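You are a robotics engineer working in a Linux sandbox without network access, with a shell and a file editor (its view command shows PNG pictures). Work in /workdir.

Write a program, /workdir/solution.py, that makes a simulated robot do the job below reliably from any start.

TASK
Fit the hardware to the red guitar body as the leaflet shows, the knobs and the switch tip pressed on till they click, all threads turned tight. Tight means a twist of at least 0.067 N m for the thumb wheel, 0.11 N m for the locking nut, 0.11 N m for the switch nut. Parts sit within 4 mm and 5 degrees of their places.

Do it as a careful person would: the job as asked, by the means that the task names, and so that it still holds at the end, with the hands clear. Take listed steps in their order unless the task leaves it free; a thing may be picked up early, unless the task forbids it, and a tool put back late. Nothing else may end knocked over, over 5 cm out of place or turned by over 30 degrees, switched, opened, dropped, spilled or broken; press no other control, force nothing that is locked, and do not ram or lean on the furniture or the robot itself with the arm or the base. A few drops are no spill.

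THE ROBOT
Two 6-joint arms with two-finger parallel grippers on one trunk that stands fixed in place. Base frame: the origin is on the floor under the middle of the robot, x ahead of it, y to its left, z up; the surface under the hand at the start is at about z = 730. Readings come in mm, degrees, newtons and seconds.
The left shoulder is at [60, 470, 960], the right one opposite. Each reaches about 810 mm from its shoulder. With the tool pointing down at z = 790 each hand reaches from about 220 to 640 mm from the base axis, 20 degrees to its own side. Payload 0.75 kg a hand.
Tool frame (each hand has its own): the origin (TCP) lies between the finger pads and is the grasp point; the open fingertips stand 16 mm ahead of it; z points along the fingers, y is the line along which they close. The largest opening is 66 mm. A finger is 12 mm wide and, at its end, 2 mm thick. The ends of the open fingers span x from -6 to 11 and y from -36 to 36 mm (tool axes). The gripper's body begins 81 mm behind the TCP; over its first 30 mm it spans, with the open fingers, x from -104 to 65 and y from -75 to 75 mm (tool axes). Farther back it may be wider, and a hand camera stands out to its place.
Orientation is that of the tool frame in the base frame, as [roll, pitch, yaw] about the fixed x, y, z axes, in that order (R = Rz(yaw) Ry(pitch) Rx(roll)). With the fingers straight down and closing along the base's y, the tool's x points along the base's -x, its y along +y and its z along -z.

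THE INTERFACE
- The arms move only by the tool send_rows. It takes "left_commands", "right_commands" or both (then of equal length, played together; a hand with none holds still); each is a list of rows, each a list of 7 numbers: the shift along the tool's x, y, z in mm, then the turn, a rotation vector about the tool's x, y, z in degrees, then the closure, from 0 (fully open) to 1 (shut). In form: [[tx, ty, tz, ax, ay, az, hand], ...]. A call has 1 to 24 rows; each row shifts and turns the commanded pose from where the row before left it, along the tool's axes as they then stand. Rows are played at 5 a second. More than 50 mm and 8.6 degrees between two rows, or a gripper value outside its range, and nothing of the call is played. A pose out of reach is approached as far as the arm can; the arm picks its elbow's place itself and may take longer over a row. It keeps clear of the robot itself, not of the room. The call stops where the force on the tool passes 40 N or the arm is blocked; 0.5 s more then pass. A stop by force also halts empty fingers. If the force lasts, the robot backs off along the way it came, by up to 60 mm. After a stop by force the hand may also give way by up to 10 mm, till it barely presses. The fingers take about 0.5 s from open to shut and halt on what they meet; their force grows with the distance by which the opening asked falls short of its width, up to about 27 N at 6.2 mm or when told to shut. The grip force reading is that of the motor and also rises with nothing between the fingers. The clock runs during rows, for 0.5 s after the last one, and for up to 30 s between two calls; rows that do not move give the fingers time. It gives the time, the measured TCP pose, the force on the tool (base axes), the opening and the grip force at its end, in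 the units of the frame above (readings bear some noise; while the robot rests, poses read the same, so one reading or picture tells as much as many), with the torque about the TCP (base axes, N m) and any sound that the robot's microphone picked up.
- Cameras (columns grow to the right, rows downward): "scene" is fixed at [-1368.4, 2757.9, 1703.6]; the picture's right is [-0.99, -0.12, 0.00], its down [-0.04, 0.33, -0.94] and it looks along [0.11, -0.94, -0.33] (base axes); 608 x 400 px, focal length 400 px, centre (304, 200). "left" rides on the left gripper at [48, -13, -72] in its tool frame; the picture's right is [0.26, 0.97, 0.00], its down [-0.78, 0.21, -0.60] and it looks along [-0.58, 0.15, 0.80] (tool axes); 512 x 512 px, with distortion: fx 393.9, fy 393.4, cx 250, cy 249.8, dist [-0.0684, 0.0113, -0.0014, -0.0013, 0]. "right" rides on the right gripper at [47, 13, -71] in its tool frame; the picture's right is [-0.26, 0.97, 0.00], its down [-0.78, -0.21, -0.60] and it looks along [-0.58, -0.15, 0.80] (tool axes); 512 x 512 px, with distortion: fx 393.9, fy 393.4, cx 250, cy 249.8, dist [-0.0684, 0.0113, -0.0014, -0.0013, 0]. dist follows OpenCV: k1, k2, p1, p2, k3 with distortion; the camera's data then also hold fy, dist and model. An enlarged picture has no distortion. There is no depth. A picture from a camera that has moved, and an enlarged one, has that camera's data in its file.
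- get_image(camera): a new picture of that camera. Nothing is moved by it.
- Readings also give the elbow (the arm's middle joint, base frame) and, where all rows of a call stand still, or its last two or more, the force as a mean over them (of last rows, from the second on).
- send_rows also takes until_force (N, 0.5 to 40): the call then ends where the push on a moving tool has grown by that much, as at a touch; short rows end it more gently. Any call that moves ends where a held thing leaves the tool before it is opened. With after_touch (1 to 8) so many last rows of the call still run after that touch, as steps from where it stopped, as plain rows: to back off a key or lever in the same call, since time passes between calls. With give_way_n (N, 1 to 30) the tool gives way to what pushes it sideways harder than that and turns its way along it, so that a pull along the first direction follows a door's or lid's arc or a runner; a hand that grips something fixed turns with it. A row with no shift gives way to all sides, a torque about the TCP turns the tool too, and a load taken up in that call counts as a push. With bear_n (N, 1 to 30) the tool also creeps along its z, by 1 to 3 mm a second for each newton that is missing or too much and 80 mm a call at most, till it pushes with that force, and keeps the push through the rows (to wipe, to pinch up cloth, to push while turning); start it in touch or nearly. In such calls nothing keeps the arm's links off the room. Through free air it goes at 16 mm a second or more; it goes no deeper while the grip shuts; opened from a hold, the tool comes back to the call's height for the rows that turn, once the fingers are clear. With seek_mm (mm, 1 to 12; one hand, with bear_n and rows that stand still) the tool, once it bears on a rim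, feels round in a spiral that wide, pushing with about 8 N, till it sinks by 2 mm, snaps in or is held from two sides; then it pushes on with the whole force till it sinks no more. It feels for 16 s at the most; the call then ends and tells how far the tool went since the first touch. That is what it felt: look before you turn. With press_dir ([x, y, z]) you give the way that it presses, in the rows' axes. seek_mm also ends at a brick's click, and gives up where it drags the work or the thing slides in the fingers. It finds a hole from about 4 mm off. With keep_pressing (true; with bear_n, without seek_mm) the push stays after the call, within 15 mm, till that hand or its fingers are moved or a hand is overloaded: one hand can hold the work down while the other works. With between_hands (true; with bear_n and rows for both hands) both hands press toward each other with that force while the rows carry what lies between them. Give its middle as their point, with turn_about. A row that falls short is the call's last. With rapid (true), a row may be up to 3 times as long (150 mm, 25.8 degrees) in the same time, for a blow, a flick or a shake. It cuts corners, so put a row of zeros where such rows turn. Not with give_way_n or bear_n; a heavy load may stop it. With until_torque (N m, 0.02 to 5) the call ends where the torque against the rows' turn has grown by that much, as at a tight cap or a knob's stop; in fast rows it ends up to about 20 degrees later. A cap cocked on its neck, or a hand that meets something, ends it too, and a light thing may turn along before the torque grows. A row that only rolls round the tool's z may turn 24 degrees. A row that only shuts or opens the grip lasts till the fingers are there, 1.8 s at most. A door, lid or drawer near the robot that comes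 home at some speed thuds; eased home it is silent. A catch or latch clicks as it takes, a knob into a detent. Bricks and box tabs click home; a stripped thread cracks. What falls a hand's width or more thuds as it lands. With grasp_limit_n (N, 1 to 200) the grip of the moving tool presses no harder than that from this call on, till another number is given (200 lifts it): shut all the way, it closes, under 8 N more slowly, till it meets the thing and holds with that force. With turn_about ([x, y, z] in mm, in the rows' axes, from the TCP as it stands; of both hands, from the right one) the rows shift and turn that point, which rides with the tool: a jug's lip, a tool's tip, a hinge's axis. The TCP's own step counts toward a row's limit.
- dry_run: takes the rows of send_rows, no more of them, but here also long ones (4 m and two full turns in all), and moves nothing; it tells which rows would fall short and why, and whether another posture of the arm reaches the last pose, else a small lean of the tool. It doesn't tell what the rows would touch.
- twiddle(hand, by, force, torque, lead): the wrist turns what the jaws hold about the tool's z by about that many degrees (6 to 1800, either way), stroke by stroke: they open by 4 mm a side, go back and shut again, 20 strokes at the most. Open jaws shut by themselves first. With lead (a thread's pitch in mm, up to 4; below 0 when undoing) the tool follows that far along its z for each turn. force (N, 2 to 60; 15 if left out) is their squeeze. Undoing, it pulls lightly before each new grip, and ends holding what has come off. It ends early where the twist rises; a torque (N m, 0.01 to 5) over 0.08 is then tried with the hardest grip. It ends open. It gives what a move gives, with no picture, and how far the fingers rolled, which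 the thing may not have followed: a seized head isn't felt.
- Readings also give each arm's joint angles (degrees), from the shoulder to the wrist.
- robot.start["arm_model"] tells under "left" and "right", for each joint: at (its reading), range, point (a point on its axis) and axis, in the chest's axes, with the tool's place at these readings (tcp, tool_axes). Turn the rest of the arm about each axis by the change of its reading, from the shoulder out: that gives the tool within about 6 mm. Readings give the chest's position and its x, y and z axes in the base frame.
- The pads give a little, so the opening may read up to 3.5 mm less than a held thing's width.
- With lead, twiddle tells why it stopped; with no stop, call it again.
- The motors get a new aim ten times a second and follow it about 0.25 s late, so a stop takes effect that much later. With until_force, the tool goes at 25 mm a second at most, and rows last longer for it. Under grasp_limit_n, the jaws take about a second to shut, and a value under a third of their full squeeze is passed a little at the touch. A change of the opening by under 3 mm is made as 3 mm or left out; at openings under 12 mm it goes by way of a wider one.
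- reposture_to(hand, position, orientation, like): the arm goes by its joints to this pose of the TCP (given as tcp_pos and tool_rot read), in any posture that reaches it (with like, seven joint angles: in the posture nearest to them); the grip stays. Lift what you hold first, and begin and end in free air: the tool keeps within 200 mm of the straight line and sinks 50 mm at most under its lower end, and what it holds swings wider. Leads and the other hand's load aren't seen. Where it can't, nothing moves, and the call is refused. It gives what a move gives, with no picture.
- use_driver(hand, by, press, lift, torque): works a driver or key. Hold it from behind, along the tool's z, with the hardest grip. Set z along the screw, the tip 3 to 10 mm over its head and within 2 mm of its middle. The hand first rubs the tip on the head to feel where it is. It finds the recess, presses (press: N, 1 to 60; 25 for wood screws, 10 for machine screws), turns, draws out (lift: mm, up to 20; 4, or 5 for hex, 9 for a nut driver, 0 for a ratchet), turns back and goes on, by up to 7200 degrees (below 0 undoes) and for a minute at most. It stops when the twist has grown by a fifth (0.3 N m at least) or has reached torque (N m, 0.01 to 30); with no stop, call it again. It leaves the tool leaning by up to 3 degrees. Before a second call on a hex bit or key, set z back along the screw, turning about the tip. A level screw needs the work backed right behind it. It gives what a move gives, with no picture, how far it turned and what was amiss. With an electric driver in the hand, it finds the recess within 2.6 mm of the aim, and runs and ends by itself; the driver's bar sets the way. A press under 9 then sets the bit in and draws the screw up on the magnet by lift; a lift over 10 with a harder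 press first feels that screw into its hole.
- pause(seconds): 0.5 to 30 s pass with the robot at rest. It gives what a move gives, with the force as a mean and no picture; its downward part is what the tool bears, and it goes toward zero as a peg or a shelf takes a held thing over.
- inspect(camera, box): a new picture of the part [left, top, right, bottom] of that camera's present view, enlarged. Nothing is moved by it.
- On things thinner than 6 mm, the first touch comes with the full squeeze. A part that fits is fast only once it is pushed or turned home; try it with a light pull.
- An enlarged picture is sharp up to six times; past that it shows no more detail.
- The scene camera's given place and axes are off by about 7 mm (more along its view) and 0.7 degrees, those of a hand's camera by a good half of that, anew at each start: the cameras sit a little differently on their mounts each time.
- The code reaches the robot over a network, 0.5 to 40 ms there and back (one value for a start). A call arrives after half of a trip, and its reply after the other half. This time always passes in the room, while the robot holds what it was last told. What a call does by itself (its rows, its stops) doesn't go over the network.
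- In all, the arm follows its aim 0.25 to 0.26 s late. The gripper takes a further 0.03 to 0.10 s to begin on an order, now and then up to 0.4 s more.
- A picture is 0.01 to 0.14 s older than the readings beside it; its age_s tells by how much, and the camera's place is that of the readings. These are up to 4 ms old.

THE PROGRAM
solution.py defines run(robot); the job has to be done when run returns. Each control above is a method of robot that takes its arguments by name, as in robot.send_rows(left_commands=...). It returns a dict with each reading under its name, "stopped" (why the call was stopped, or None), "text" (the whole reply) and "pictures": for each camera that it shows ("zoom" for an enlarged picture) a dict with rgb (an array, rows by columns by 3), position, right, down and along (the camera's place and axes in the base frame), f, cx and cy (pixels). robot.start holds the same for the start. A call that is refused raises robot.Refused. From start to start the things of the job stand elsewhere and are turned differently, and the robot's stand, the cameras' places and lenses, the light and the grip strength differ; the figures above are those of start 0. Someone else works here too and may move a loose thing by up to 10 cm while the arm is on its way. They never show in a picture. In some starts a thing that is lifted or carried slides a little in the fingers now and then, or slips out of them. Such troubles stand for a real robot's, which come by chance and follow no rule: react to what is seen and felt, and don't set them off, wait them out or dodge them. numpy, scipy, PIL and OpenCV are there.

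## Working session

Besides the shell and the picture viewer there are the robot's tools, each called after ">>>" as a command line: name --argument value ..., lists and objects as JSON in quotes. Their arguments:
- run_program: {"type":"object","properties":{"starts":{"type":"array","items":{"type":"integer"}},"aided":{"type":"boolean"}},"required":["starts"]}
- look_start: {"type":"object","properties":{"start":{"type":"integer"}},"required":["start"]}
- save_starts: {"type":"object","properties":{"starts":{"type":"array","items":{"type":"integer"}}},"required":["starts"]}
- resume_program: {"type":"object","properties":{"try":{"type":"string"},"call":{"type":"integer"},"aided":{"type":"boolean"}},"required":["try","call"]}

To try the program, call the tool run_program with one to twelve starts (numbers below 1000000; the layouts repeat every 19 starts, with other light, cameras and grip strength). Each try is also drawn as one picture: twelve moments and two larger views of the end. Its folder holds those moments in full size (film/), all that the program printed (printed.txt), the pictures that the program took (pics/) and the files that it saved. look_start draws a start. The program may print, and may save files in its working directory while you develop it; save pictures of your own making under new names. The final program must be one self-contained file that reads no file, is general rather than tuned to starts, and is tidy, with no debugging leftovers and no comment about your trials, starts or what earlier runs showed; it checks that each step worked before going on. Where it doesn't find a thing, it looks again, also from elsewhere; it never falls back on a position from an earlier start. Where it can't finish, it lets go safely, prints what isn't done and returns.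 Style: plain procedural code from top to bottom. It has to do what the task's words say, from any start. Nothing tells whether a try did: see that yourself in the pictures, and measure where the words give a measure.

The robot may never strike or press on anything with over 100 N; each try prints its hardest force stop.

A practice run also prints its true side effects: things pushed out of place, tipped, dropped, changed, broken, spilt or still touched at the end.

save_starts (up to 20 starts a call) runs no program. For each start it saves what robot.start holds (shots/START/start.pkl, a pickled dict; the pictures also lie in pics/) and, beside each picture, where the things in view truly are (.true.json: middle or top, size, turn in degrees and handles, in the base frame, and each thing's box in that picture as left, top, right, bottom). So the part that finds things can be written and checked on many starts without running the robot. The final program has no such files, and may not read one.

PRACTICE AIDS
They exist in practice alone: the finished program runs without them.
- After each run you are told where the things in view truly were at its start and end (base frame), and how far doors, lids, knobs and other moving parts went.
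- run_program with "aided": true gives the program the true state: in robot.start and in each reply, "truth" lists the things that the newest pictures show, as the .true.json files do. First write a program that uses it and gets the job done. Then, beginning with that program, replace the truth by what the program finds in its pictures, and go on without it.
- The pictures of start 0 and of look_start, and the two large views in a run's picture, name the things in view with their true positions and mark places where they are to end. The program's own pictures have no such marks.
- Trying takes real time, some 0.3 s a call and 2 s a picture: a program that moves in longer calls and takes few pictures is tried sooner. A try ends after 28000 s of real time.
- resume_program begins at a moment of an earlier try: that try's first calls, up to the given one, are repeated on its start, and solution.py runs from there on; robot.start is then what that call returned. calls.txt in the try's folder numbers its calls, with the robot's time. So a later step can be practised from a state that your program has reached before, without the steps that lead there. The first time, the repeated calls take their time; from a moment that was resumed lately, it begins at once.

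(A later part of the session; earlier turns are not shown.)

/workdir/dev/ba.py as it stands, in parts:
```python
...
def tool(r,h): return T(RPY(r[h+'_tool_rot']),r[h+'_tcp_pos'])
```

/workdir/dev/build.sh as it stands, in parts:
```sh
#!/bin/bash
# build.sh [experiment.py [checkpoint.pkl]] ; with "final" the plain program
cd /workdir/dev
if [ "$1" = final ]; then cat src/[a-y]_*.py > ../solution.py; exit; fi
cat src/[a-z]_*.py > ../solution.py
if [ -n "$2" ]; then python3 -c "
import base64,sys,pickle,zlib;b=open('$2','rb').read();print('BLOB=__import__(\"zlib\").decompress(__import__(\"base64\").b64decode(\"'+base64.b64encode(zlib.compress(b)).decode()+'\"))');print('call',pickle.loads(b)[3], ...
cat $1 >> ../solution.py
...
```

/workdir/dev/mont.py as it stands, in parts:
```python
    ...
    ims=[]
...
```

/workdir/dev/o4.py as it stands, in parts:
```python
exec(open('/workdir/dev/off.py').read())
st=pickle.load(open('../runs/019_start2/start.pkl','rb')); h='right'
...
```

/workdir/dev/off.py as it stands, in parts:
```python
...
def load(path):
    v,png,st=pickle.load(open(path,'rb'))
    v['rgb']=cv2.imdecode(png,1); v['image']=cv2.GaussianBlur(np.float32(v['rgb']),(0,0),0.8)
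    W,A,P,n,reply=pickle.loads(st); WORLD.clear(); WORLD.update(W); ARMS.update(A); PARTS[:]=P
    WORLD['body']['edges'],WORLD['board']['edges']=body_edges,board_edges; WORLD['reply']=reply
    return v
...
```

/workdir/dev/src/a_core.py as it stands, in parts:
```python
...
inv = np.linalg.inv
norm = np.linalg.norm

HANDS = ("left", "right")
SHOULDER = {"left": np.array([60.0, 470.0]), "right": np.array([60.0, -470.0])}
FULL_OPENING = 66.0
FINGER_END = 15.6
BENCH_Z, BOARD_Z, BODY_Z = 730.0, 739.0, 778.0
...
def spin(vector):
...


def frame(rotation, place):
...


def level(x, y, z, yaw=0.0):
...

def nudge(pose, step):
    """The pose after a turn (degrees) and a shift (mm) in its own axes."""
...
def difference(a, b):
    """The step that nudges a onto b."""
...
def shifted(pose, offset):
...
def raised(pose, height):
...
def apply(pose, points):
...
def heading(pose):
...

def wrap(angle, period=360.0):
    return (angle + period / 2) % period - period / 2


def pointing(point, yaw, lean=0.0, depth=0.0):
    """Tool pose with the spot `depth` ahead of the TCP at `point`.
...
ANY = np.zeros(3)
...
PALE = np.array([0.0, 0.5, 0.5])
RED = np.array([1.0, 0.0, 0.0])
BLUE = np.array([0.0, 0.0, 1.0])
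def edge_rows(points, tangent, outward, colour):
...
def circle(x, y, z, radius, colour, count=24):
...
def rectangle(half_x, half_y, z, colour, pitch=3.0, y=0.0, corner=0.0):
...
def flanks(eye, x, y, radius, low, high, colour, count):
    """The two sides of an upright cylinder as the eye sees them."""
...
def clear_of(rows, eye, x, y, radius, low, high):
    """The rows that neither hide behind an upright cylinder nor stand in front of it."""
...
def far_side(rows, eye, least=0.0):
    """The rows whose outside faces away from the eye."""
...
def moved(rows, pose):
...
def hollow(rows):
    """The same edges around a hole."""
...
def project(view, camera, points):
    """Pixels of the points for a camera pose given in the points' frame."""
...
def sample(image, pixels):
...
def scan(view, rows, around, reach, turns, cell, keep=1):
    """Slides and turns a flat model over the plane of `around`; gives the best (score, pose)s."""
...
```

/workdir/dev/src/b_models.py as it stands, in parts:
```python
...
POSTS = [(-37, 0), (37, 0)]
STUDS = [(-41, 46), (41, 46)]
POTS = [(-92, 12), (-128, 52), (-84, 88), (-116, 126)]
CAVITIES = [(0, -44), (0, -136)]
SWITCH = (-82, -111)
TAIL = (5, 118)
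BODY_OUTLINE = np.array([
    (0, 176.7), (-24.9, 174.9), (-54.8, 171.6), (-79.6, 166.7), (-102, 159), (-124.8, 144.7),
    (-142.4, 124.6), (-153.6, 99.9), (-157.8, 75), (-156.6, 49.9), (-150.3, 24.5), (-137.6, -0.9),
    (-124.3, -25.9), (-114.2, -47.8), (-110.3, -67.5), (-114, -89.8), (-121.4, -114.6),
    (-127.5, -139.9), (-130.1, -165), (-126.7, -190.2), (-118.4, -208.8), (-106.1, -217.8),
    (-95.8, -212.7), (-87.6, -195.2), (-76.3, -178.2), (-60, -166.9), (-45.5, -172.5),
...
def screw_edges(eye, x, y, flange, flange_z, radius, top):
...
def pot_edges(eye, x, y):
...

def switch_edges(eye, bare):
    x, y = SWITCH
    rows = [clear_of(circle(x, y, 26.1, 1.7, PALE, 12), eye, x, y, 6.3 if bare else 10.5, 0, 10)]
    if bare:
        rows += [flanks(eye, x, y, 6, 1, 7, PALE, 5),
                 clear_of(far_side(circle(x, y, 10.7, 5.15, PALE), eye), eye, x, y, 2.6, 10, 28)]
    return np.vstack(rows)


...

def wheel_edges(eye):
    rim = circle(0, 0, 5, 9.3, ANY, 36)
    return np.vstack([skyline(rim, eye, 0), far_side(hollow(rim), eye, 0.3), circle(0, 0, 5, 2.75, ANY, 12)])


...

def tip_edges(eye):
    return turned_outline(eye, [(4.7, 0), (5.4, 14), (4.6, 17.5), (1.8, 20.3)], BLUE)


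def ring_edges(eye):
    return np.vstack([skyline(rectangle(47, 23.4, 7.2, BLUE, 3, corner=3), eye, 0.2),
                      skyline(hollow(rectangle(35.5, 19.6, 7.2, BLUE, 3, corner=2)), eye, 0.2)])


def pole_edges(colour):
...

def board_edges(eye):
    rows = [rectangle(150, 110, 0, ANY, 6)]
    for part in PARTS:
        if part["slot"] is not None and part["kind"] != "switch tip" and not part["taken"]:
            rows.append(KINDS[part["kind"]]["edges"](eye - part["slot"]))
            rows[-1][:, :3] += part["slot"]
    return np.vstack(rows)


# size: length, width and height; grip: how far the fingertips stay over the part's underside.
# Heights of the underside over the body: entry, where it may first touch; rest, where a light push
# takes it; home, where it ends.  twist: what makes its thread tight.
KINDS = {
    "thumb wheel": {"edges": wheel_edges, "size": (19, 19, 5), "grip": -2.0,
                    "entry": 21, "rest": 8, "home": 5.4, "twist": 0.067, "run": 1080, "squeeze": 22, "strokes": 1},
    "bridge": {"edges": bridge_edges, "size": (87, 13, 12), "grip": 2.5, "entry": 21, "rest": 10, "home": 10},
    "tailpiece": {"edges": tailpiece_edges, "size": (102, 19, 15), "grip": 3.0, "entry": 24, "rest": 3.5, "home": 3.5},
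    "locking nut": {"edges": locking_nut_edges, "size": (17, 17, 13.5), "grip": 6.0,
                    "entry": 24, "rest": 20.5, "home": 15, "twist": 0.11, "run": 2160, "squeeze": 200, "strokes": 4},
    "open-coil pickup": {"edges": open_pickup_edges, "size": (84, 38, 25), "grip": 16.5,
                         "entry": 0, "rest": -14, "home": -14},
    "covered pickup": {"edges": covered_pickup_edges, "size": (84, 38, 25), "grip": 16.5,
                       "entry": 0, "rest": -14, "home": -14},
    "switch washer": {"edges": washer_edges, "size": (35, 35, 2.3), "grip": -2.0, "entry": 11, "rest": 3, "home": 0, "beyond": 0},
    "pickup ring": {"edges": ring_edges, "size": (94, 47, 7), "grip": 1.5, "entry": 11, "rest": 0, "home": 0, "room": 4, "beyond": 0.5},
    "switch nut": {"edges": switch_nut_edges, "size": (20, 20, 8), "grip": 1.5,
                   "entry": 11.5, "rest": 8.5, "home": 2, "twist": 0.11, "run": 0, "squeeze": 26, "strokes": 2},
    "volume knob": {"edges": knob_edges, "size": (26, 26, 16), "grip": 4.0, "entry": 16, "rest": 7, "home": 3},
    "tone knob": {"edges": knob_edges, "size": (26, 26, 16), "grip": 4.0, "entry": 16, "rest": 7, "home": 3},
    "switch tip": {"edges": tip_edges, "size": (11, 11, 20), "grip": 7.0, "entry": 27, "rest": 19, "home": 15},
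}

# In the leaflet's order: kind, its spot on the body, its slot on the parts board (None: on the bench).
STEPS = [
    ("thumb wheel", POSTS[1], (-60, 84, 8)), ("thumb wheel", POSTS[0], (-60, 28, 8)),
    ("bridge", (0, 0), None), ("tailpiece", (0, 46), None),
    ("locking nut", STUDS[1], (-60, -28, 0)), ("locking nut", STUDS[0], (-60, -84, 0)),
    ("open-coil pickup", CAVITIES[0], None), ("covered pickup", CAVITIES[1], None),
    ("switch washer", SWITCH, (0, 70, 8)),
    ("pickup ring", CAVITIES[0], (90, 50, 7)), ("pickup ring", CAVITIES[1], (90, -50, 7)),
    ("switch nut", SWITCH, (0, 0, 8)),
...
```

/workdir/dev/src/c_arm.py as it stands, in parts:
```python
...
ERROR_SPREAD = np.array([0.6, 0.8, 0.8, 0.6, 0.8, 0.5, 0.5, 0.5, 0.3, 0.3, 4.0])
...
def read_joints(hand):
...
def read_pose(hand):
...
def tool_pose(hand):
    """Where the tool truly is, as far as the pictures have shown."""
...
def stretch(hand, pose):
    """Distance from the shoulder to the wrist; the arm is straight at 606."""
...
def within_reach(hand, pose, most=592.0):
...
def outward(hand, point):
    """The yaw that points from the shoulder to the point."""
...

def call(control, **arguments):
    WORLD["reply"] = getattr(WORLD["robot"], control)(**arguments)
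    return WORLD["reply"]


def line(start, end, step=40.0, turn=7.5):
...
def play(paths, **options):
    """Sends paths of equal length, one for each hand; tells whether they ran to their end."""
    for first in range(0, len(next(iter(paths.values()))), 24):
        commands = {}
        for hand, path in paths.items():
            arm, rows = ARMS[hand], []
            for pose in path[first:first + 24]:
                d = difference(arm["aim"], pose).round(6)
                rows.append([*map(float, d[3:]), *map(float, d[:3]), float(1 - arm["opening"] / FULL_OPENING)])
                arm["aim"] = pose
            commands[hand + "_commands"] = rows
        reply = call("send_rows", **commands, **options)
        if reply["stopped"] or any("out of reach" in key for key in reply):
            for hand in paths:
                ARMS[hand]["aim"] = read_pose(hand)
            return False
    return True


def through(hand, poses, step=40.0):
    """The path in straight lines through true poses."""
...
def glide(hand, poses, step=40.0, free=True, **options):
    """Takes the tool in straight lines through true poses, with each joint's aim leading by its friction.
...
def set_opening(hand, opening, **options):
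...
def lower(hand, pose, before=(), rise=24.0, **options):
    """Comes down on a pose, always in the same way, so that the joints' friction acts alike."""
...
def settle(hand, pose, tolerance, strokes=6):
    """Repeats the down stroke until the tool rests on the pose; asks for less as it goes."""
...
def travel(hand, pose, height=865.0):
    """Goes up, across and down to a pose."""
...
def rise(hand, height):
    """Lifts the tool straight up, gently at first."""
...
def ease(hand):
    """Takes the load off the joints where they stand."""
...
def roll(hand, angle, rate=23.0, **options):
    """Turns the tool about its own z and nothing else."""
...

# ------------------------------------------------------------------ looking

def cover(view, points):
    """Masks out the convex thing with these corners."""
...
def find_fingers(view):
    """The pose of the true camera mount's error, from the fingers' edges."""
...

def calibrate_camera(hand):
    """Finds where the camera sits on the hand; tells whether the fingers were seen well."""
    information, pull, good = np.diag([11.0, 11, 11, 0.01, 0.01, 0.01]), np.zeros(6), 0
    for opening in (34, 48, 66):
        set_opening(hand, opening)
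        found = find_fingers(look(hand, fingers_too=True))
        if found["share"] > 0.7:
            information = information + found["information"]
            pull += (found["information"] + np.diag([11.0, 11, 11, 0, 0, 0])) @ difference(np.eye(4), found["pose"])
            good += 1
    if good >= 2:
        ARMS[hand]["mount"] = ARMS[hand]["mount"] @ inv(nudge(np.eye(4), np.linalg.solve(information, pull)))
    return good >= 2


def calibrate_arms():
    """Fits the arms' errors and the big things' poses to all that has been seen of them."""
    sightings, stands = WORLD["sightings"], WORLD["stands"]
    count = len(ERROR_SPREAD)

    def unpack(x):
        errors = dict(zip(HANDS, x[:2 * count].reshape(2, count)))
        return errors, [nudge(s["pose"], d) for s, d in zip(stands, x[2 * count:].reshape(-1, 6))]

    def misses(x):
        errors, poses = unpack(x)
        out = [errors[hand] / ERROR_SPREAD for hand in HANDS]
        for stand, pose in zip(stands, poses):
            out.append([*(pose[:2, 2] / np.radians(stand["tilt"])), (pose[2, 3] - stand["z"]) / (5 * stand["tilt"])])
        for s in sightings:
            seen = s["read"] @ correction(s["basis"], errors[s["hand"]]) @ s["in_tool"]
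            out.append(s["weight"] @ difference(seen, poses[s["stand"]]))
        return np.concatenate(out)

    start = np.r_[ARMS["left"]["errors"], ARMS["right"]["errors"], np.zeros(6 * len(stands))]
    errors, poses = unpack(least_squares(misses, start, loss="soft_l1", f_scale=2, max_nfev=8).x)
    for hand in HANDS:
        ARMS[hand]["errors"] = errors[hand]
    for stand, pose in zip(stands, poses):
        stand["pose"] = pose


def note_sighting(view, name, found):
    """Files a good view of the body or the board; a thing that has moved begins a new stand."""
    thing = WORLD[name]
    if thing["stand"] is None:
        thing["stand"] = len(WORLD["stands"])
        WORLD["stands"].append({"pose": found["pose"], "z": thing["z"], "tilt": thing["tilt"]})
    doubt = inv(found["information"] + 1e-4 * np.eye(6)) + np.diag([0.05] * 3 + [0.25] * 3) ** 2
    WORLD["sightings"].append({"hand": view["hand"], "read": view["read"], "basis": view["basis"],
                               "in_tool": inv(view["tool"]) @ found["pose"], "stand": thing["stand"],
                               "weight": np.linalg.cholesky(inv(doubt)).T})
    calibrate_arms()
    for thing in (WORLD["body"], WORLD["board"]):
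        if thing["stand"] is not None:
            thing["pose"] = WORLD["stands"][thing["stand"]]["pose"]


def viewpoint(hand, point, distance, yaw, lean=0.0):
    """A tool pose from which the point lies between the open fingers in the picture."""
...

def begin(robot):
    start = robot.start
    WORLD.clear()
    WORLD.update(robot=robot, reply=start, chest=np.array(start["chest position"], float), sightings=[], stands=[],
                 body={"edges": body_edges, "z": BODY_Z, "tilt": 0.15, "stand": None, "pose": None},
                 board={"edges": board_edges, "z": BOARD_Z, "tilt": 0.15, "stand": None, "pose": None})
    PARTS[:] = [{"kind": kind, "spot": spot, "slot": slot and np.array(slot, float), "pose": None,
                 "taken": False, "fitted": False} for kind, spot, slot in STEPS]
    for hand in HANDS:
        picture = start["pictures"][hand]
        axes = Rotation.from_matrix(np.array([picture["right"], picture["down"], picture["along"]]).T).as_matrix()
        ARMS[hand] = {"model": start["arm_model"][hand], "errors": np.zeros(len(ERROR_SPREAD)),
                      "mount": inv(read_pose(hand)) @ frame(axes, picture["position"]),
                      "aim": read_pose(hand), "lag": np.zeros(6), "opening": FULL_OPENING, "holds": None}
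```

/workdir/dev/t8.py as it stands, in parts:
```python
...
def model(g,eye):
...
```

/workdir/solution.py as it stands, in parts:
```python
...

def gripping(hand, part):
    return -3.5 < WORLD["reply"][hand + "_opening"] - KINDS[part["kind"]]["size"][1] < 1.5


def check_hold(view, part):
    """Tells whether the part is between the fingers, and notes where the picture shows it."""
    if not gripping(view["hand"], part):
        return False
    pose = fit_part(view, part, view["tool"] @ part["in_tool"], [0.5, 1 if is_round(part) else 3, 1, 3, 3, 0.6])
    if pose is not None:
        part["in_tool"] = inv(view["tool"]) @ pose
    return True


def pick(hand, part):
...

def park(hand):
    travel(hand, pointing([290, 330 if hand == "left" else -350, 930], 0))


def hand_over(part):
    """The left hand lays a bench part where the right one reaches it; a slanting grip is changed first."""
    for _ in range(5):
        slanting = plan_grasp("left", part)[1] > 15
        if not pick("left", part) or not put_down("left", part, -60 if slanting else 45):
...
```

View /workdir/runs/040_start6/film.png

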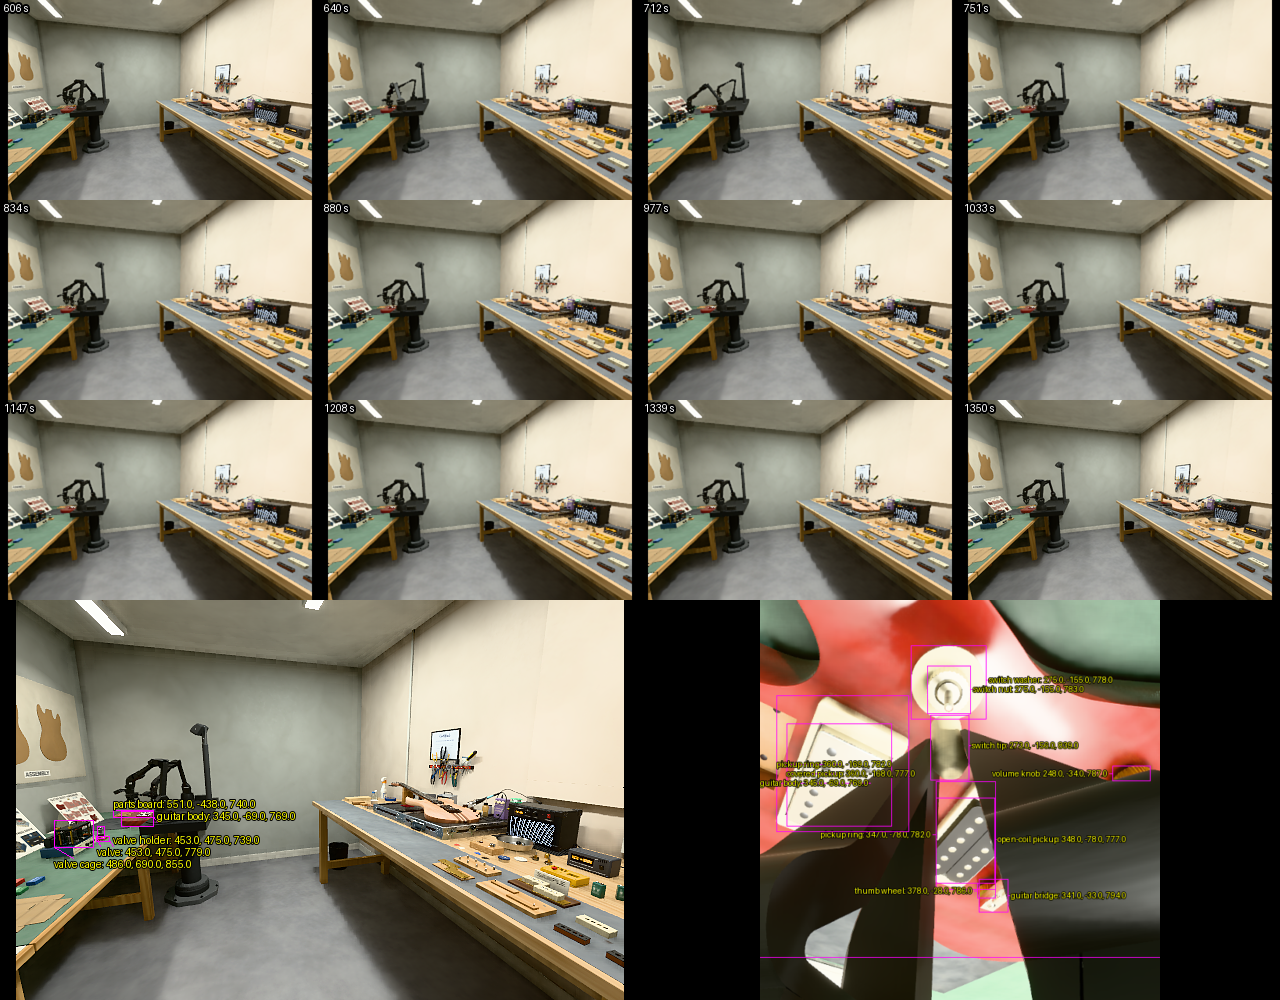

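```bash
cd /workdir/dev; python3 mont.py ../pics/m1.png 2 512 ../runs/041_start7/pics/000_left.png ../runs/041_start7/pics/000_right.png; grep -v "^#" ../runs/040_start6/dev.txt | cut -c1-170 | tail -75
```

```text
   TOP [ 0.41  1.16 19.08] [-4.2, -9.4, 23.0]
   TOP [ 0.41  1.16 19.08] [-5.1, -10.3, 25.2]
   TOP [ 0.44  1.28 19.08] [-4.5, -8.5, 26.5]
   TOP [ 0.54  1.26 19.08] [-6.4, -14.5, 30.9]
   TOP [ 0.57  1.35 19.08] [-6.4, -15.0, 32.8]
    f0804_13 body 68 0.91 [ 0.04 -0.02  0.07  0.11  0.6   0.26] [345.82 -30.21 777.94] 7.9
    f0804_14 knob 126 0.97 [ 0.1   0.22  0.06 -0.64 -0.51  1.42] [252.41 -31.59 780.67] 8.0
       result [-0.64 -0.51  4.42] [ 0.22 -0.1  57.3 ]
YAW (-41.0, 787.0)
===== 14 tone knob
    f0807_15 knob 126 0.92 [ 0.02  0.05  0.91 -0.6   0.23 -0.46] [ 432.61 -421.12  738.58] 6.7
    f0809_16 knob 126 0.91 [ 0.14  0.02  0.55 -0.19  0.2   0.28] [ 432.4  -420.94  738.86] 7.2
    f0811_17 knob 126 0.90 [ 0.14 -0.02 -0.06 -0.23 -0.21  0.04] [ 432.2  -421.17  738.89] 7.2
       before [ 3.67 -0.57 20.31] [ -0.48   0.08 -57.3 ]
    f0815_18 knob 85 0.95 [-0.25  0.14  0.02  0.77 -0.09  0.49] [ 430.8  -420.38  773.03] 7.1
       after [ 2.9  -0.08 19.82] [ -0.62   0.34 -57.3 ]
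    f0817_19 knob 85 0.89 [-0.13  0.37 -0.01 -0.   -0.01 -0.07] [255.33  41.85 820.36] 69.3
    f0817_20 body 43 0.88 [ 0.05 -0.03 -0.19 -0.23 -0.96 -0.05] [345.72 -31.19 777.89] 7.7
       over [-0.3  -0.19 18.59] [ 0.12  0.05 57.3 ]
       down [-0.19 -0.25  4.2 ] [ 0.18  0.01 57.3 ]
== checkpoint seated14 826
    f0831_21 body 56 0.84 [-0.01  0.13  0.09  0.11  0.42  0.05] [345.77 -30.76 777.94] 7.8
    f0831_22 knob 126 0.95 [-0.94  0.66  0.03 -0.44 -0.24  1.17] [250.12  44.7  780.58] 7.8
       result [-0.44 -0.24  4.17] [ 0.66  0.94 57.29]
YAW (-21.0, 788.0)
== checkpoint p14 832
   TOP [ 0.05 -0.59 25.25] [-1.4, -3.6, 2.0]
   TOP [ 0.46  0.33 25.14] [0.3, 1.7, 2.3]
   TOP [ 0.75  0.52 23.14] [0.2, 1.6, 1.8]
   TOP [ 0.57  0.84 21.14] [-0.4, 1.7, 2.3]
   TOP [ 0.78  0.91 19.84] [0.9, 1.7, 3.7]
   TOP [ 0.95  1.24 19.53] [1.6, 5.7, 10.9]
   TOP [ 1.09  1.41 19.53] [0.7, 1.0, 11.7]
   TOP [ 1.3   1.41 19.53] [0.6, 0.0, 13.0]
   TOP [ 1.33  1.43 19.43] [0.2, 1.5, 17.0]
   TOP [ 1.44  1.44 19.43] [-3.3, -7.5, 15.9]
   TOP [ 1.58  1.62 19.52] [-2.6, -8.2, 17.2]
   TOP [ 1.45  1.43 18.52] [-0.6, -3.0, 19.5]
   TOP [ 1.47  1.46 18.52] [-2.2, -4.7, 23.0]
   TOP [ 1.5   1.58 18.52] [-2.4, -5.7, 26.4]
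   TOP [ 1.59  1.57 18.52] [-2.6, -8.7, 29.2]
   TOP [ 1.62  1.66 18.52] [-3.8, -10.2, 31.5]
   TOP [ 1.64  1.77 18.51] [-5.4, -12.1, 34.2]
    f0855_23 body 51 0.86 [-0.04 -0.    0.01  0.09  0.08 -0.03] [345.84 -30.66 777.91] 7.8
    f0855_24 knob 126 0.96 [-0.98  0.78  0.   -0.27 -0.29  0.34] [250.38  44.76 779.67] 7.8
       result [-0.27 -0.29  3.34] [ 0.78  0.98 57.29]
YAW (-22.0, 787.0)
===== 16 switch tip
    f0859_25 tip 62 0.74 [ 0.13  0.17 -0.06 -1.09  0.45  0.69] [ 560.95 -502.41  739.63] 5.7
    f0861_26 tip 62 0.66 [ 0.11  0.09  0.18 -0.56  0.52  0.36] [ 560.34 -501.95  739.99] 5.9
    f0863_27 tip 62 0.66 [-0.02  0.16  0.2  -0.18  0.04  0.47] [ 560.16 -501.93  740.46] 6.1
       before [ 3.43 -0.37 23.15] [ -0.39   0.08 -57.3 ]
    f0867_28 tip 27 0.48 [-0.12 -0.17  0.01  0.85  0.92 -0.16] [ 558.7  -500.49  772.68] 6.2
       after [ 3.43  0.   23.15] [ -0.39   0.08 -57.3 ]
    f0869_29 tip 27 0.89 [-0.17  0.57 -0.01  0.6   0.04  0.18] [ 283.21 -156.37  837.19] 65.1
    f0869_30 body 12 1.00 [ 0.01 -0.08 -0.02 -0.33 -0.42 -0.18] [345.58 -31.12 777.72] 7.8
       over [-0.7  -0.13 29.9 ] [ 0.42 -0.04 57.3 ]
       down [ 0.23  1.02 27.59] [ 0.13 -0.32 57.3 ]
    f0875_31 tip 26 0.65 [-0.08  1.55  0.   -0.88 -0.1   0.53] [ 277.85 -152.82  828.61] 64.8
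    f0875_32 body 12 1.00 [ 0.03 -0.06 -0.04 -0.31 -0.58 -0.22] [345.62 -31.28 777.69] 7.8
       over [-0.43  0.05 29.76] [ 0.1  -0.03 57.3 ]
       down [ 1.81  2.32 27.24] [-0.48 -0.59 57.29]
    f0883_33 tip 29 0.59 [-0.01  0.09 -0.   -2.56  0.57  0.03] [ 278.68 -151.44  829.21] 64.9
    f0883_34 body 11 1.00 [ 0.05 -0.12 -0.03 -0.25 -0.48 -0.02] [345.66 -31.17 777.88] 7.8
       over [-0.22  0.06 29.97] [ 0.16 -0.1  57.3 ]
       down [ 0.46  0.8  27.96] [ 0.02 -0.24 57.3 ]
    f0890_35 tip 28 0.18 [-0.08  0.33  0.01 -0.24 -1.19  0.1 ] [ 279.59 -151.98  828.76] 65.2
    f0890_36 body 11 1.00 [ 0.03 -0.1   0.01 -0.48 -0.21 -0.14] [345.4  -30.93 777.77] 7.8
       over [-0.23  0.53 29.26] [ 0.25 -0.03 57.3 ]
       down [ 0.69  1.59 27.95] [-0.05 -0.31 57.3 ]
    f0898_37 tip 26 0.19 [-0.02  0.11 -0.   -0.15 -1.17  0.03] [ 280.5  -151.08  830.08] 64.9
    f0898_38 body 11 1.00 [ 0.03 -0.05 -0.02 -0.22 -0.56  0.01] [345.7  -31.25 777.92] 7.8
       over [-0.24  0.2  29.75] [ 0.17  0.03 57.3 ]
       down [-0.34  0.2  28.55] [ 0.16  0.03 57.3 ]
== checkpoint seated16 902
```

View /workdir/pics/m1.png

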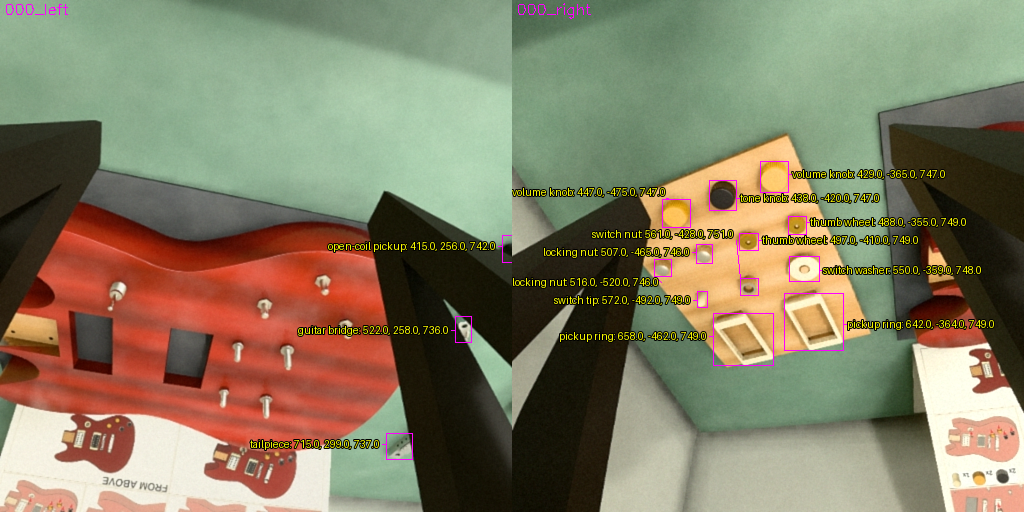

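```bash
cd /workdir/dev; python3 o12.py | tail -9; grep -h "heard" ../runs/0[34]*/dev.txt | cut -c1-200 | head; grep -v "^#" ../runs/040_start6/dev.txt | cut -c1-150 | head -70
```

```text
[   5.43   14.61    4.77  560.7  -502.19] 0.95902815260284
[   5.43   14.61    4.77  560.7  -502.19] 0.9620533919846399
[   5.43   14.61    4.77  560.7  -502.19] 0.9642413663606363
[ 2.87  0.   24.61]
867 24 0.7916666666666666 [ 2.   -0.   24.51] [ -0.54  -0.21 -57.3 ] [ 1.86 -0.06  9.91]
869 23 0.9565217391304348 [ 2.11 -0.23 24.45] [ -0.74  -0.5  -57.29] [ 1.92 -0.36  9.85]
875 25 0.88 [ 3.51 -0.11 24.4 ] [ -7.58   0.57 -56.79] [1.58 0.04 9.93]
883 26 0.9230769230769231 [ 6.2  -0.33 23.92] [-18.68   1.89 -54.14] [ 1.44  0.15 10.13]
890 27 0.8148148148148148 [ 7.12 -0.32 23.43] [-22.76   2.05 -52.55] [ 1.32  0.21 10.04]
#775 1189s   r [252.0, -31.6, 798.6] F[-4.3, -7.9, 19.9] Mz0.01 o24.1/26.1  {'heard': 'snap'}
#846 1271s   r [250.9, 46.6, 811.3] F[-0.6, -3.0, 19.5] Mz-0.03 o0.0/20.3  {'heard': 'snap'}
===== 11 switch nut
    f0652_1 switch_nut 40 1.00 [-0.    0.56  0.    0.13  0.04 -0.26] [ 277.13 -151.5   817.16] 57.6
    f0652_2 body 13 1.00 [-0.01 -0.09 -0.03  0.12  0.68 -0.3 ] [345.53 -30.65 777.86] 7.7
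       over [-0.49 -0.17 14.22] [-0.01  0.18 57.3 ]
       down [-0.55  0.09  8.73] [ 0.03  0.13 57.3 ]
== checkpoint seated11 659
YAW (-25.0, 789.0)
turned 145.1 True
       regrip miss [ 0.55  1.34 -0.01  0.49 -0.49 -0.42]
YAW (-163.0, 788.0)
turned 444.29999999999995 True
       regrip miss [ 0.46  1.35 -0.01  0.18 -0.2  -1.24]
YAW (-97.0, 788.0)
turned 743.5 True
       regrip miss [ 0.66  1.13 -0.01  0.21 -0.8  -2.1 ]
       settled     [ 0.03 -0.3   0.14 -0.81 -0.24  0.07]
YAW (-38.0, 787.0)
turned 1043.4 True
       regrip miss [ 0.03 -0.32  0.    0.03  0.7  -1.34]
YAW (20.0, 786.0)
turned 1342.0 True
       regrip miss [-0.15 -0.4  -0.   -0.18 -0.01 -2.66]
       settled     [ 0.02 -0.09  0.13 -0.11 -0.05 -0.59]
YAW (90.0, 785.0)
turned 1641.2 True
       regrip miss [ 0.01 -0.01  0.    0.9   0.23 -1.79]
YAW (162.0, 784.0)
turned 1941.7 True
       regrip miss [ 0.21  0.02 -0.    0.68 -0.73 -2.26]
       settled     [-0.18 -0.2   0.   -0.16  0.55  0.09]
YAW (-136.0, 783.0)
turned 2177.7 False
       regrip miss [ 0.01 -0.32  0.   -0.88 -1.39  0.2 ]
YAW (-16.0, 783.0)
       felt True -12.7
       regrip miss [-0.31 -0.13 -0.   -3.64 -1.36  0.7 ]
       settled     [-0.1  -0.03 -0.29 -0.4  -0.46  0.81]
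YAW (-28.0, 783.0)
       Mz -0.07 18.1 25.9
       regrip miss [-0.08 -0.05 -0.    0.23 -1.37  0.32]
YAW (-35.0, 783.0)
       Mz 0.12 18.3 26.0
True
    f0744_3 body 23 0.96 [ 0.03 -0.04 -0.03  0.71 -0.   -0.45] [346.22 -31.25 777.73] 7.7
    f0744_4 switch_nut 50 0.72 [ 0.18 -0.15 -0.   -0.44 -0.38  1.39] [ 278.82 -152.83  780.42] 7.8
       result [-0.44 -0.38  3.39] [-0.15 -0.18 57.3 ]
YAW (-35.0, 783.0)
== checkpoint p11 745
===== 12 volume knob
    f0747_5 knob 126 0.94 [-0.03 -0.01 -1.02 -0.89  0.3   0.55] [ 426.69 -365.35  739.53] 4.8
    f0749_6 knob 126 0.97 [ 0.08 -0.02  1.09 -0.18 -0.03 -0.41] [ 426.51 -365.4   739.13] 5.8
    f0752_7 knob 126 0.98 [ 0.1  -0.06  0.98  0.42  0.11 -0.16] [ 426.92 -365.24  738.97] 6.8
       before [ 2.89 -0.44 19.21] [ -0.03   0.06 -57.3 ]
    f0756_8 knob 83 0.84 [ 0.03  1.51 -0.05 -0.17 -0.07 -0.03] [ 426.36 -363.86  772.83] 6.7
       after [ 3.06 -0.04 19.24] [ -1.51  -0.21 -57.28]
    f0758_9 knob 83 0.84 [ 0.06  0.3  -0.05  0.    0.    0.05] [255.27 -36.3  821.33] 56.6
    f0758_10 body 54 0.87 [ 0.02 -0.15  0.1   0.41  0.33 -0.44] [345.87 -30.95 777.73] 7.9
       over [-0.88 -0.18 18.4 ] [ 0.18 -0.05 57.3 ]
       down [-0.14  0.09  4.48] [ 0.18  0.06 57.3 ]
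== checkpoint seated12 770
   PRESS 4.376455508011972 [-1.0, -1.8, 8.9]
   PRESS 3.965510279865743 [-1.4, -3.6, 11.8]
   PRESS 3.5629426230145 [-1.1, -3.4, 14.0]
   PRESS 3.464822523369996 [-2.0, -6.1, 16.2]
   PRESS 2.4637830656686717 [-4.3, -7.9, 19.9]
   PRESS 2.1637665107865907 [-3.0, -6.8, 21.8]
   PRESS 1.061672264533172 [-2.4, -7.9, 22.7]
   PRESS -0.3507500314491665 [-5.8, -10.9, 23.4]
    f0783_11 body 67 0.99 [-0.09  0.07 -0.01 -0.06  0.15 -0.05] [345.79 -30.82 777.68] 7.9
    f0783_12 knob 126 0.97 [ 0.2   0.03 -0.26 -0.55 -0.46  1.4 ] [252.47 -32.03 780.41] 7.6
```

View /workdir/pics/m1.png

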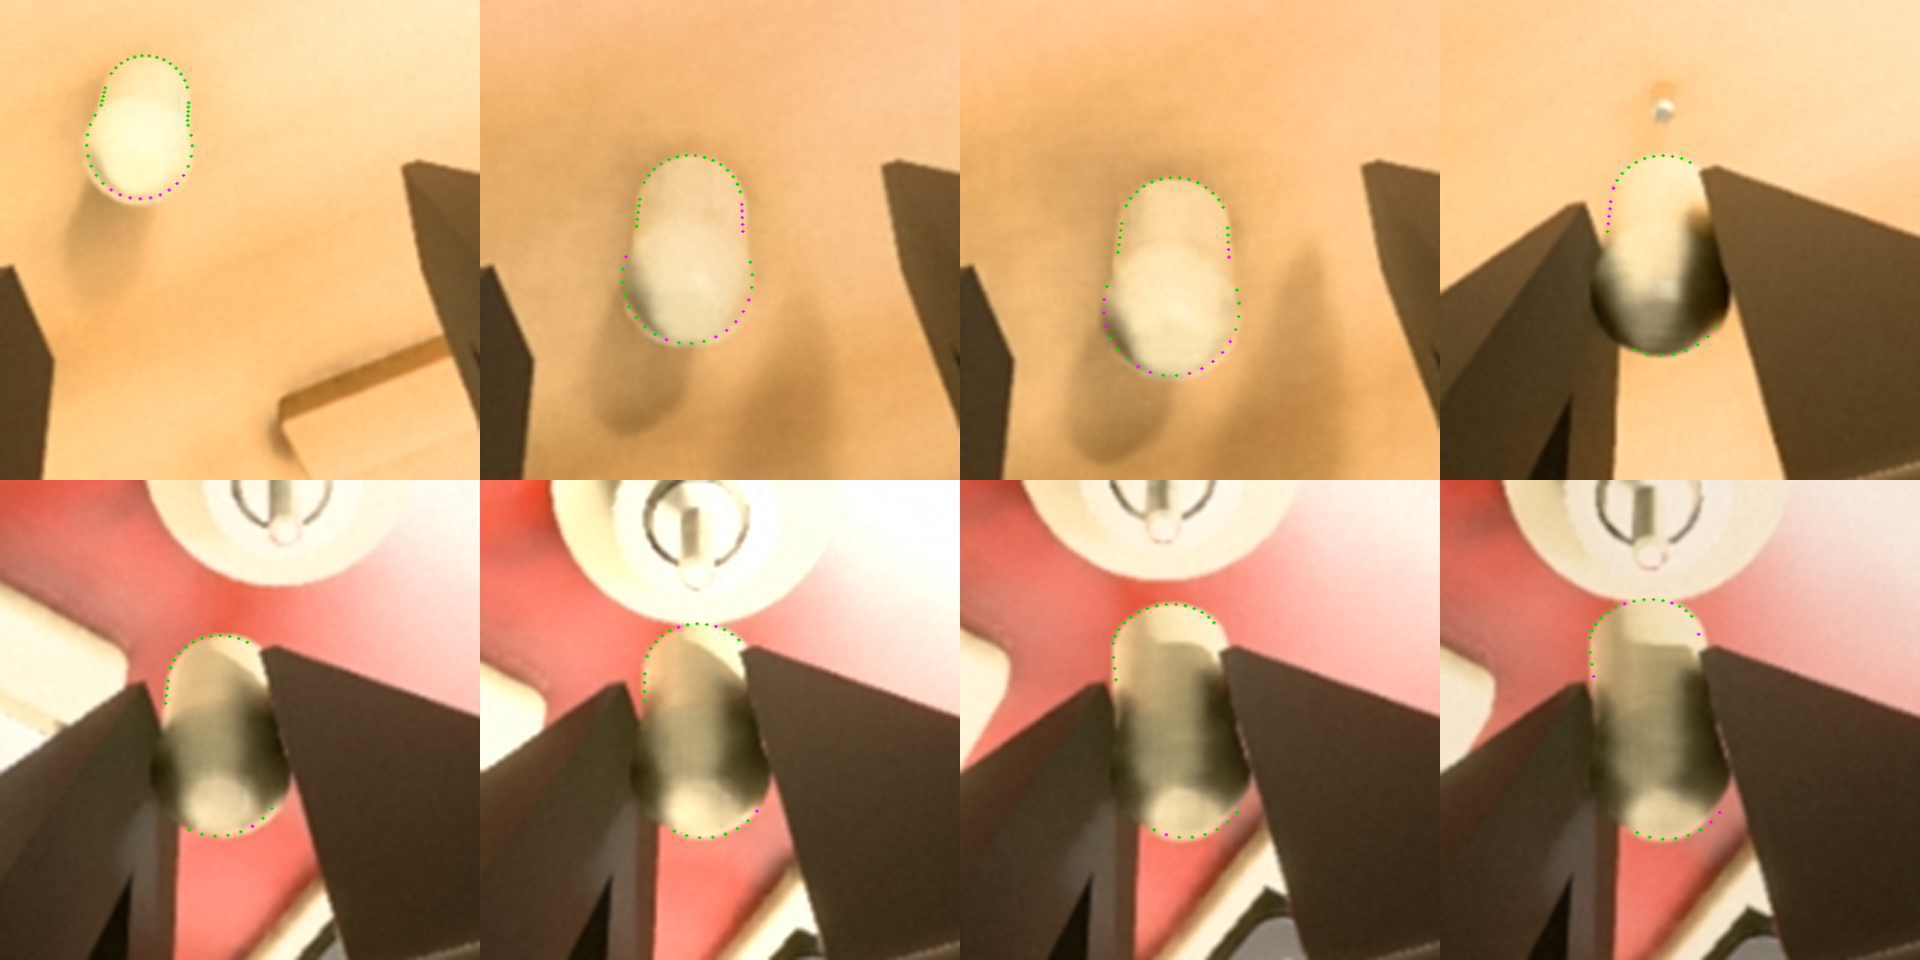

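```bash
cd /workdir/dev; cp -r src src_0; python3 - <<'EOF'
import re
p='src/b_models.py'; s=open(p).read()
a=s.index('def switch_edges'); b=s.index('def wheel_edges')
s=s[:a]+'''def switch_edges(eye, parts):
    """The switch with so many of its parts on."""
    x, y = SWITCH
    lever = circle(x, y, 26.1, 1.7, PALE, 12)
    if parts:
        washer = clear_of(circle(x, y, 2.3, 17.5, BLUE, 24), eye, x, y, 5.5, 10, 36)
        return np.vstack([washer, clear_of(lever, eye, x, y, 10.5, 0, 10)]) if parts < 3 else washer
    return np.vstack([clear_of(lever, eye, x, y, 6.3, 0, 10), flanks(eye, x, y, 6, 1, 7, PALE, 5),
                      clear_of(far_side(circle(x, y, 10.7, 5.15, PALE), eye), eye, x, y, 2.6, 10, 28)])


def body_outline():
    before, after, beyond = (np.roll(BODY_OUTLINE, by, 0) for by in (1, -1, -2))
    points = np.hstack([BODY_OUTLINE, (9 * (BODY_OUTLINE + after) - before - beyond) / 16]).reshape(-1, 2)
    points = np.c_[points, np.zeros(len(points))]
    along = np.roll(points, -1, 0) - np.roll(points, 1, 0)
    along /= norm(along, axis=1)[:, None]
    rows = edge_rows(points, along, np.cross(along, [0, 0, 1]), ANY)
    return rows[(np.abs(rows[:, 0]) > 40) | (rows[:, 1] > 0)]


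def part_edges(part, pose, eye):
    return moved(KINDS[part["kind"]]["edges"](apply(inv(pose), eye)), pose)


def body_edges(eye):
    """The edges of the body as it now is, with the parts that have been fitted."""
    fitted = [part for part in PARTS if part["fitted"]]
    taken = [part["spot"] for part in fitted]
    rows = [body_outline(), switch_edges(eye, taken.count(SWITCH))]
    rows += [rectangle(43, 20, 0, -RED, 4, y) for x, y in CAVITIES if (x, y) not in taken]
    rows += [screw_edges(eye, x, y, 5, 4.4, 2.5, 20) for x, y in POSTS if (x, y) not in taken]
    rows += [screw_edges(eye, x, y, 6.5, 3.4, 3, 23) for x, y in STUDS if (0, 46) not in taken]
    rows += [screw_edges(eye, x, y, 3.6, 14.5, 3, 23) for x, y in STUDS if (0, 46) in taken and (x, y) not in taken]
    rows += [pot_edges(eye, x, y) for x, y in POTS if (x, y) not in taken]
    rows += [part_edges(part, raised(part["place"], KINDS[part["kind"]]["home"]), eye)
             for part in fitted if KINDS[part["kind"]].get("landmark")]
    return np.vstack(rows)


'''+s[b:]
a=s.index('def tip_edges'); b=s.index('def ring_edges')
s=s[:a]+'''def tip_edges(eye):
    middle = np.array([0, 0, 14.7])
    facing = Rotation.align_vectors([middle - eye], [[0, 0, 1]])[0].as_matrix()
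    ball = moved(circle(0, 0, 0, 5.5, ANY, 32), frame(facing, middle))
    foot = hollow(far_side(hollow(circle(0, 0, 0, 4.8, ANY, 36)), eye, 0.2))
    return np.vstack([ball[ball[:, 2] > 13.6], foot, flanks(eye, 0, 0, 4.8, 0, 7, ANY, 5)])


'''+s[b:]
a=s.index('def board_edges')
s=s[:a]+'''def board_edges(eye):
    return np.vstack([rectangle(*BOARD_HALF, 0, ANY, 6)] + [part_edges(part, level(*part["slot"]), eye)
                                                           for part in PARTS if part["slot"]])


# size: length, width and height.  grip: how far the fingertips stay over the part's underside.
# Heights of the underside over the body: entry, where it may first touch; rest, where a light push
# takes it; home, where it ends.  beyond: how far past its rest it is pushed.  room: how far the
# fingers may open round it.  landmark: once fitted it helps to find the body.
# Threads: twist, what makes it tight; run, its degrees from rest to home; squeeze, the grip to turn it.
WHEEL = {"edges": wheel_edges, "size": (19, 19, 5), "grip": -2.0, "entry": 21, "rest": 8, "home": 5.4,
         "twist": 0.067, "run": 1080, "squeeze": 22, "strokes": 1}
PICKUP = {"size": (84, 38, 25), "grip": 16.5, "entry": 0, "rest": -14, "home": -14, "landmark": True}
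KNOB = {"edges": knob_edges, "size": (26, 26, 16), "grip": 4.0, "entry": 16, "rest": 4.3, "home": 3,
        "clicks": True, "landmark": True}
KINDS = {
    "thumb wheel": WHEEL,
    "bridge": {"edges": bridge_edges, "size": (87, 13, 12), "grip": 2.5, "entry": 21, "rest": 10, "home": 10},
    "tailpiece": {"edges": tailpiece_edges, "size": (102, 19, 15), "grip": 3.0,
                  "entry": 24, "rest": 3.5, "home": 3.5},
    "locking nut": {"edges": locking_nut_edges, "size": (17, 17, 13.5), "grip": 6.0, "landmark": True,
                    "entry": 24, "rest": 20.3, "home": 15, "twist": 0.11, "run": 2160, "squeeze": 200, "strokes": 4},
    "open-coil pickup": {**PICKUP, "edges": open_pickup_edges},
    "covered pickup": {**PICKUP, "edges": covered_pickup_edges},
    "switch washer": {"edges": washer_edges, "size": (35, 35, 2.3), "grip": -2.0,
                      "entry": 11, "rest": 3, "home": 0, "beyond": 0},
    "pickup ring": {"edges": ring_edges, "size": (94, 47, 7), "grip": 1.5,
                    "entry": 11, "rest": 0, "home": 0, "room": 4, "beyond": 0.5},
    "switch nut": {"edges": switch_nut_edges, "size": (20, 20, 8), "grip": 1.5, "landmark": True,
                   "entry": 11.5, "rest": 8.5, "home": 2, "twist": 0.11, "run": 2160, "squeeze": 26, "strokes": 3},
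    "volume knob": {**KNOB, "gold": True},
    "tone knob": {**KNOB, "gold": False},
    "switch tip": {"edges": tip_edges, "size": (11, 11, 20), "grip": 7.0, "swivel": 8,
                   "entry": 27.5, "rest": 19, "home": 15, "clicks": True},
}

# In the leaflet's order: kind, its spot on the body, its slot on the parts board (None: on the bench).
STEPS = [
    ("thumb wheel", POSTS[1], (-60, 84, 8)), ("thumb wheel", POSTS[0], (-60, 28, 8)),
    ("bridge", (0, 0), None), ("tailpiece", (0, 46), None),
    ("locking nut", STUDS[1], (-60, -28, 0)), ("locking nut", STUDS[0], (-60, -84, 0)),
    ("open-coil pickup", CAVITIES[0], None), ("covered pickup", CAVITIES[1], None),
    ("switch washer", SWITCH, (0, 70, 8)),
    ("pickup ring", CAVITIES[0], (90, 50, 7)), ("pickup ring", CAVITIES[1], (90, -50, 7)),
    ("switch nut", SWITCH, (0, 0, 8)),
    ("volume knob", POTS[0], (-120, 84, 0)), ("volume knob", POTS[1], (-120, -28, 0)),
    ("tone knob", POTS[2], (-120, 28, 0)), ("tone knob", POTS[3], (-120, -84, 0)),
    ("switch tip", SWITCH, (0, -65, 0)),
]

PARTS = []
ARMS = {}
WORLD = {}
'''
s=s.replace('TAIL = (5, 118)\n','TAIL = (5, 118)\nBOARD_HALF = (150, 110)\n')
open(p,'w').write(s)

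p='src/a_core.py'; s=open(p).read()
s=s.replace('''def wrap(angle''','''def levelled(pose, z):
    return level(*pose[:2, 3], z, heading(pose))


def unit(angle):
    return np.array([np.cos(np.radians(angle)), np.sin(np.radians(angle)), 0])


def wrap(angle''')
s=s.replace('HANDS = ("left", "right")\n','HANDS = ("left", "right")\nOTHER = {"left": "right", "right": "left"}\n')
open(p,'w').write(s)

p='src/c_arm.py'; s=open(p).read()
s=s.replace('''def call(control, **arguments):
    WORLD["reply"] = getattr(WORLD["robot"], control)(**arguments)
    return WORLD["reply"]
''','''def gripping(hand, part):
    return -3.5 < WORLD["reply"][hand + "_opening"] - KINDS[part["kind"]]["size"][1] < 1.5


def send(**arguments):
    """Sends rows and takes note of clicks and of parts that have left the fingers."""
    reply = WORLD["reply"] = WORLD["robot"].send_rows(**arguments)
    WORLD["clicks"] += any(sound in str(reply.get("heard")) for sound in ("snap", "click"))
    for hand, arm in ARMS.items():
        if arm["holds"] and not gripping(hand, arm["holds"]):
            arm["holds"]["pose"] = tool_pose(hand) @ arm["holds"]["in_tool"]
            arm["holds"] = None
    return reply
''')
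s=s.replace('reply = call("send_rows", **commands, **options)','reply = send(**commands, **options)')
s=s.replace('''# ------------------------------------------------------------------ looking
''','''def park(hand):
    pose = pointing([290, 330 if hand == "left" else -350, 930], 0)
    if norm((tool_pose(hand) - pose)[:3, 3]) > 40:
        travel(hand, pose)


# ------------------------------------------------------------------ looking
''')
a=s.index('def calibrate_camera'); b=s.index('def calibrate_arms')
s=s[:a]+'''def calibrate_camera(hand):
    """Finds where the camera sits on the hand; tells whether the fingers were seen well."""
    information, pull, good = np.diag([11.0, 11, 11, 0.01, 0.01, 0.01]), np.zeros(6), 0
    for x, y in ((290, 330 if hand == "left" else 450), (260, 560), (380, 400)):
        travel(hand, pointing([x, np.copysign(y, SHOULDER[hand][1]), 940], 0))
        for opening in (34, 48, 66):
            set_opening(hand, opening)
            found = find_fingers(look(hand, fingers_too=True))
            if found["share"] > 0.7:
                information = information + found["information"]
                pull += (found["information"] + np.diag([11.0, 11, 11, 0, 0, 0])) @ difference(np.eye(4), found["pose"])
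                good += 1
        if good >= 2:
            ARMS[hand]["mount"] = ARMS[hand]["mount"] @ inv(nudge(np.eye(4), np.linalg.solve(information, pull)))
            return True
    return False


'''+s[b:]
s=s.replace('''    thing = WORLD[name]
    if thing["stand"] is None:
        thing["stand"]''','''    thing = WORLD[name]
    earlier = sum(sighting["hand"] == view["hand"] for sighting in WORLD["sightings"])
    if thing["stand"] is None or norm((found["pose"] - thing["pose"])[:2, 3]) > max(60 / 2 ** earlier, 10):
        thing["stand"]''')
a=s.index('def begin')
s=s[:a].rstrip()+'\n'
open(p,'w').write(s)
EOF
cat > src/d_find.py <<'EOF'


# ------------------------------------------------------------------ finding the body and the board

# Hand, the spot on the thing that it looks at, distance, yaw and lean.
SURVEY = {
    "board": [("right", (0, 0), 320, 0, 0), ("right", (-50, 0), 260, 0, 0), ("right", (-70, 30), 200, 60, 0),
              ("right", (-60, -30), 200, -50, 0), ("right", (40, 0), 220, 0, 15)],
    "body": [("right", (-20, -70), 280, 40, 0), ("right", (-20, -90), 210, 85, 0), ("right", (-20, -80), 210, 10, 10),
             ("left", (-40, 20), 300, -30, 0), ("left", (-60, 50), 220, 10, 0), ("left", (-60, 30), 220, -80, 0),
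             ("left", (-20, 10), 200, -45, 20)],
}


def sight(view, name, reach, swing):
    """Searches a view for the body or the board, and files what it finds; tells whether it did."""
    thing, best = WORLD[name], None
    around = levelled(thing["pose"], thing["z"])
    rows = thing["edges"](apply(inv(around), view["camera"][:3, 3]))
    for layer in [rows[rows[:, 2] < 5]] if name == "body" else [rows[rows[:, 2] > 8][::2], rows[rows[:, 2] == 0]]:
        for _, guess in scan(view, layer, around, reach, range(-swing, swing + 1, 3), 2.5, 3) if len(layer) else ():
            found = fit(view, thing["edges"], guess, [1.5, 1.5, 4, 10, 10, 6], (12, 9, 7, 5, 4, 3, 2, 2))
            if found["count"] > min(90, 0.6 * len(rows)) and found["share"] > (best["share"] if best else 0.62):
                best = found
    if best:
        note_sighting(view, name, best)
    return best is not None


def survey(name):
    """Looks at the body or the board from several sides, which also shows the arms' errors."""
    seen = []
    for hand, spot, distance, yaw, lean in SURVEY[name]:
        if name == "body":
            park(OTHER[hand])
        travel(hand, viewpoint(hand, apply(WORLD[name]["pose"], [*spot, 0]), distance, yaw, lean))
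        view = look(hand)
        if (seen and sight(view, name, 50, 9)) or sight(view, name, 150, 36):
            seen.append(hand)
    return all(seen.count(hand) >= 2 for hand, *_ in SURVEY[name])


def find_again(hand, name):
    """Finds the body or the board anew, as it may have been moved; tells whether it was seen."""
    thing = WORLD[name]
    park(OTHER[hand])
    ARMS[hand]["opening"], thing["stand"] = FULL_OPENING, None
    for spot, distance, swing in (((-30, -10), 280, 0), ((-40, 30), 320, 35), ((-20, -40), 320, -35)):
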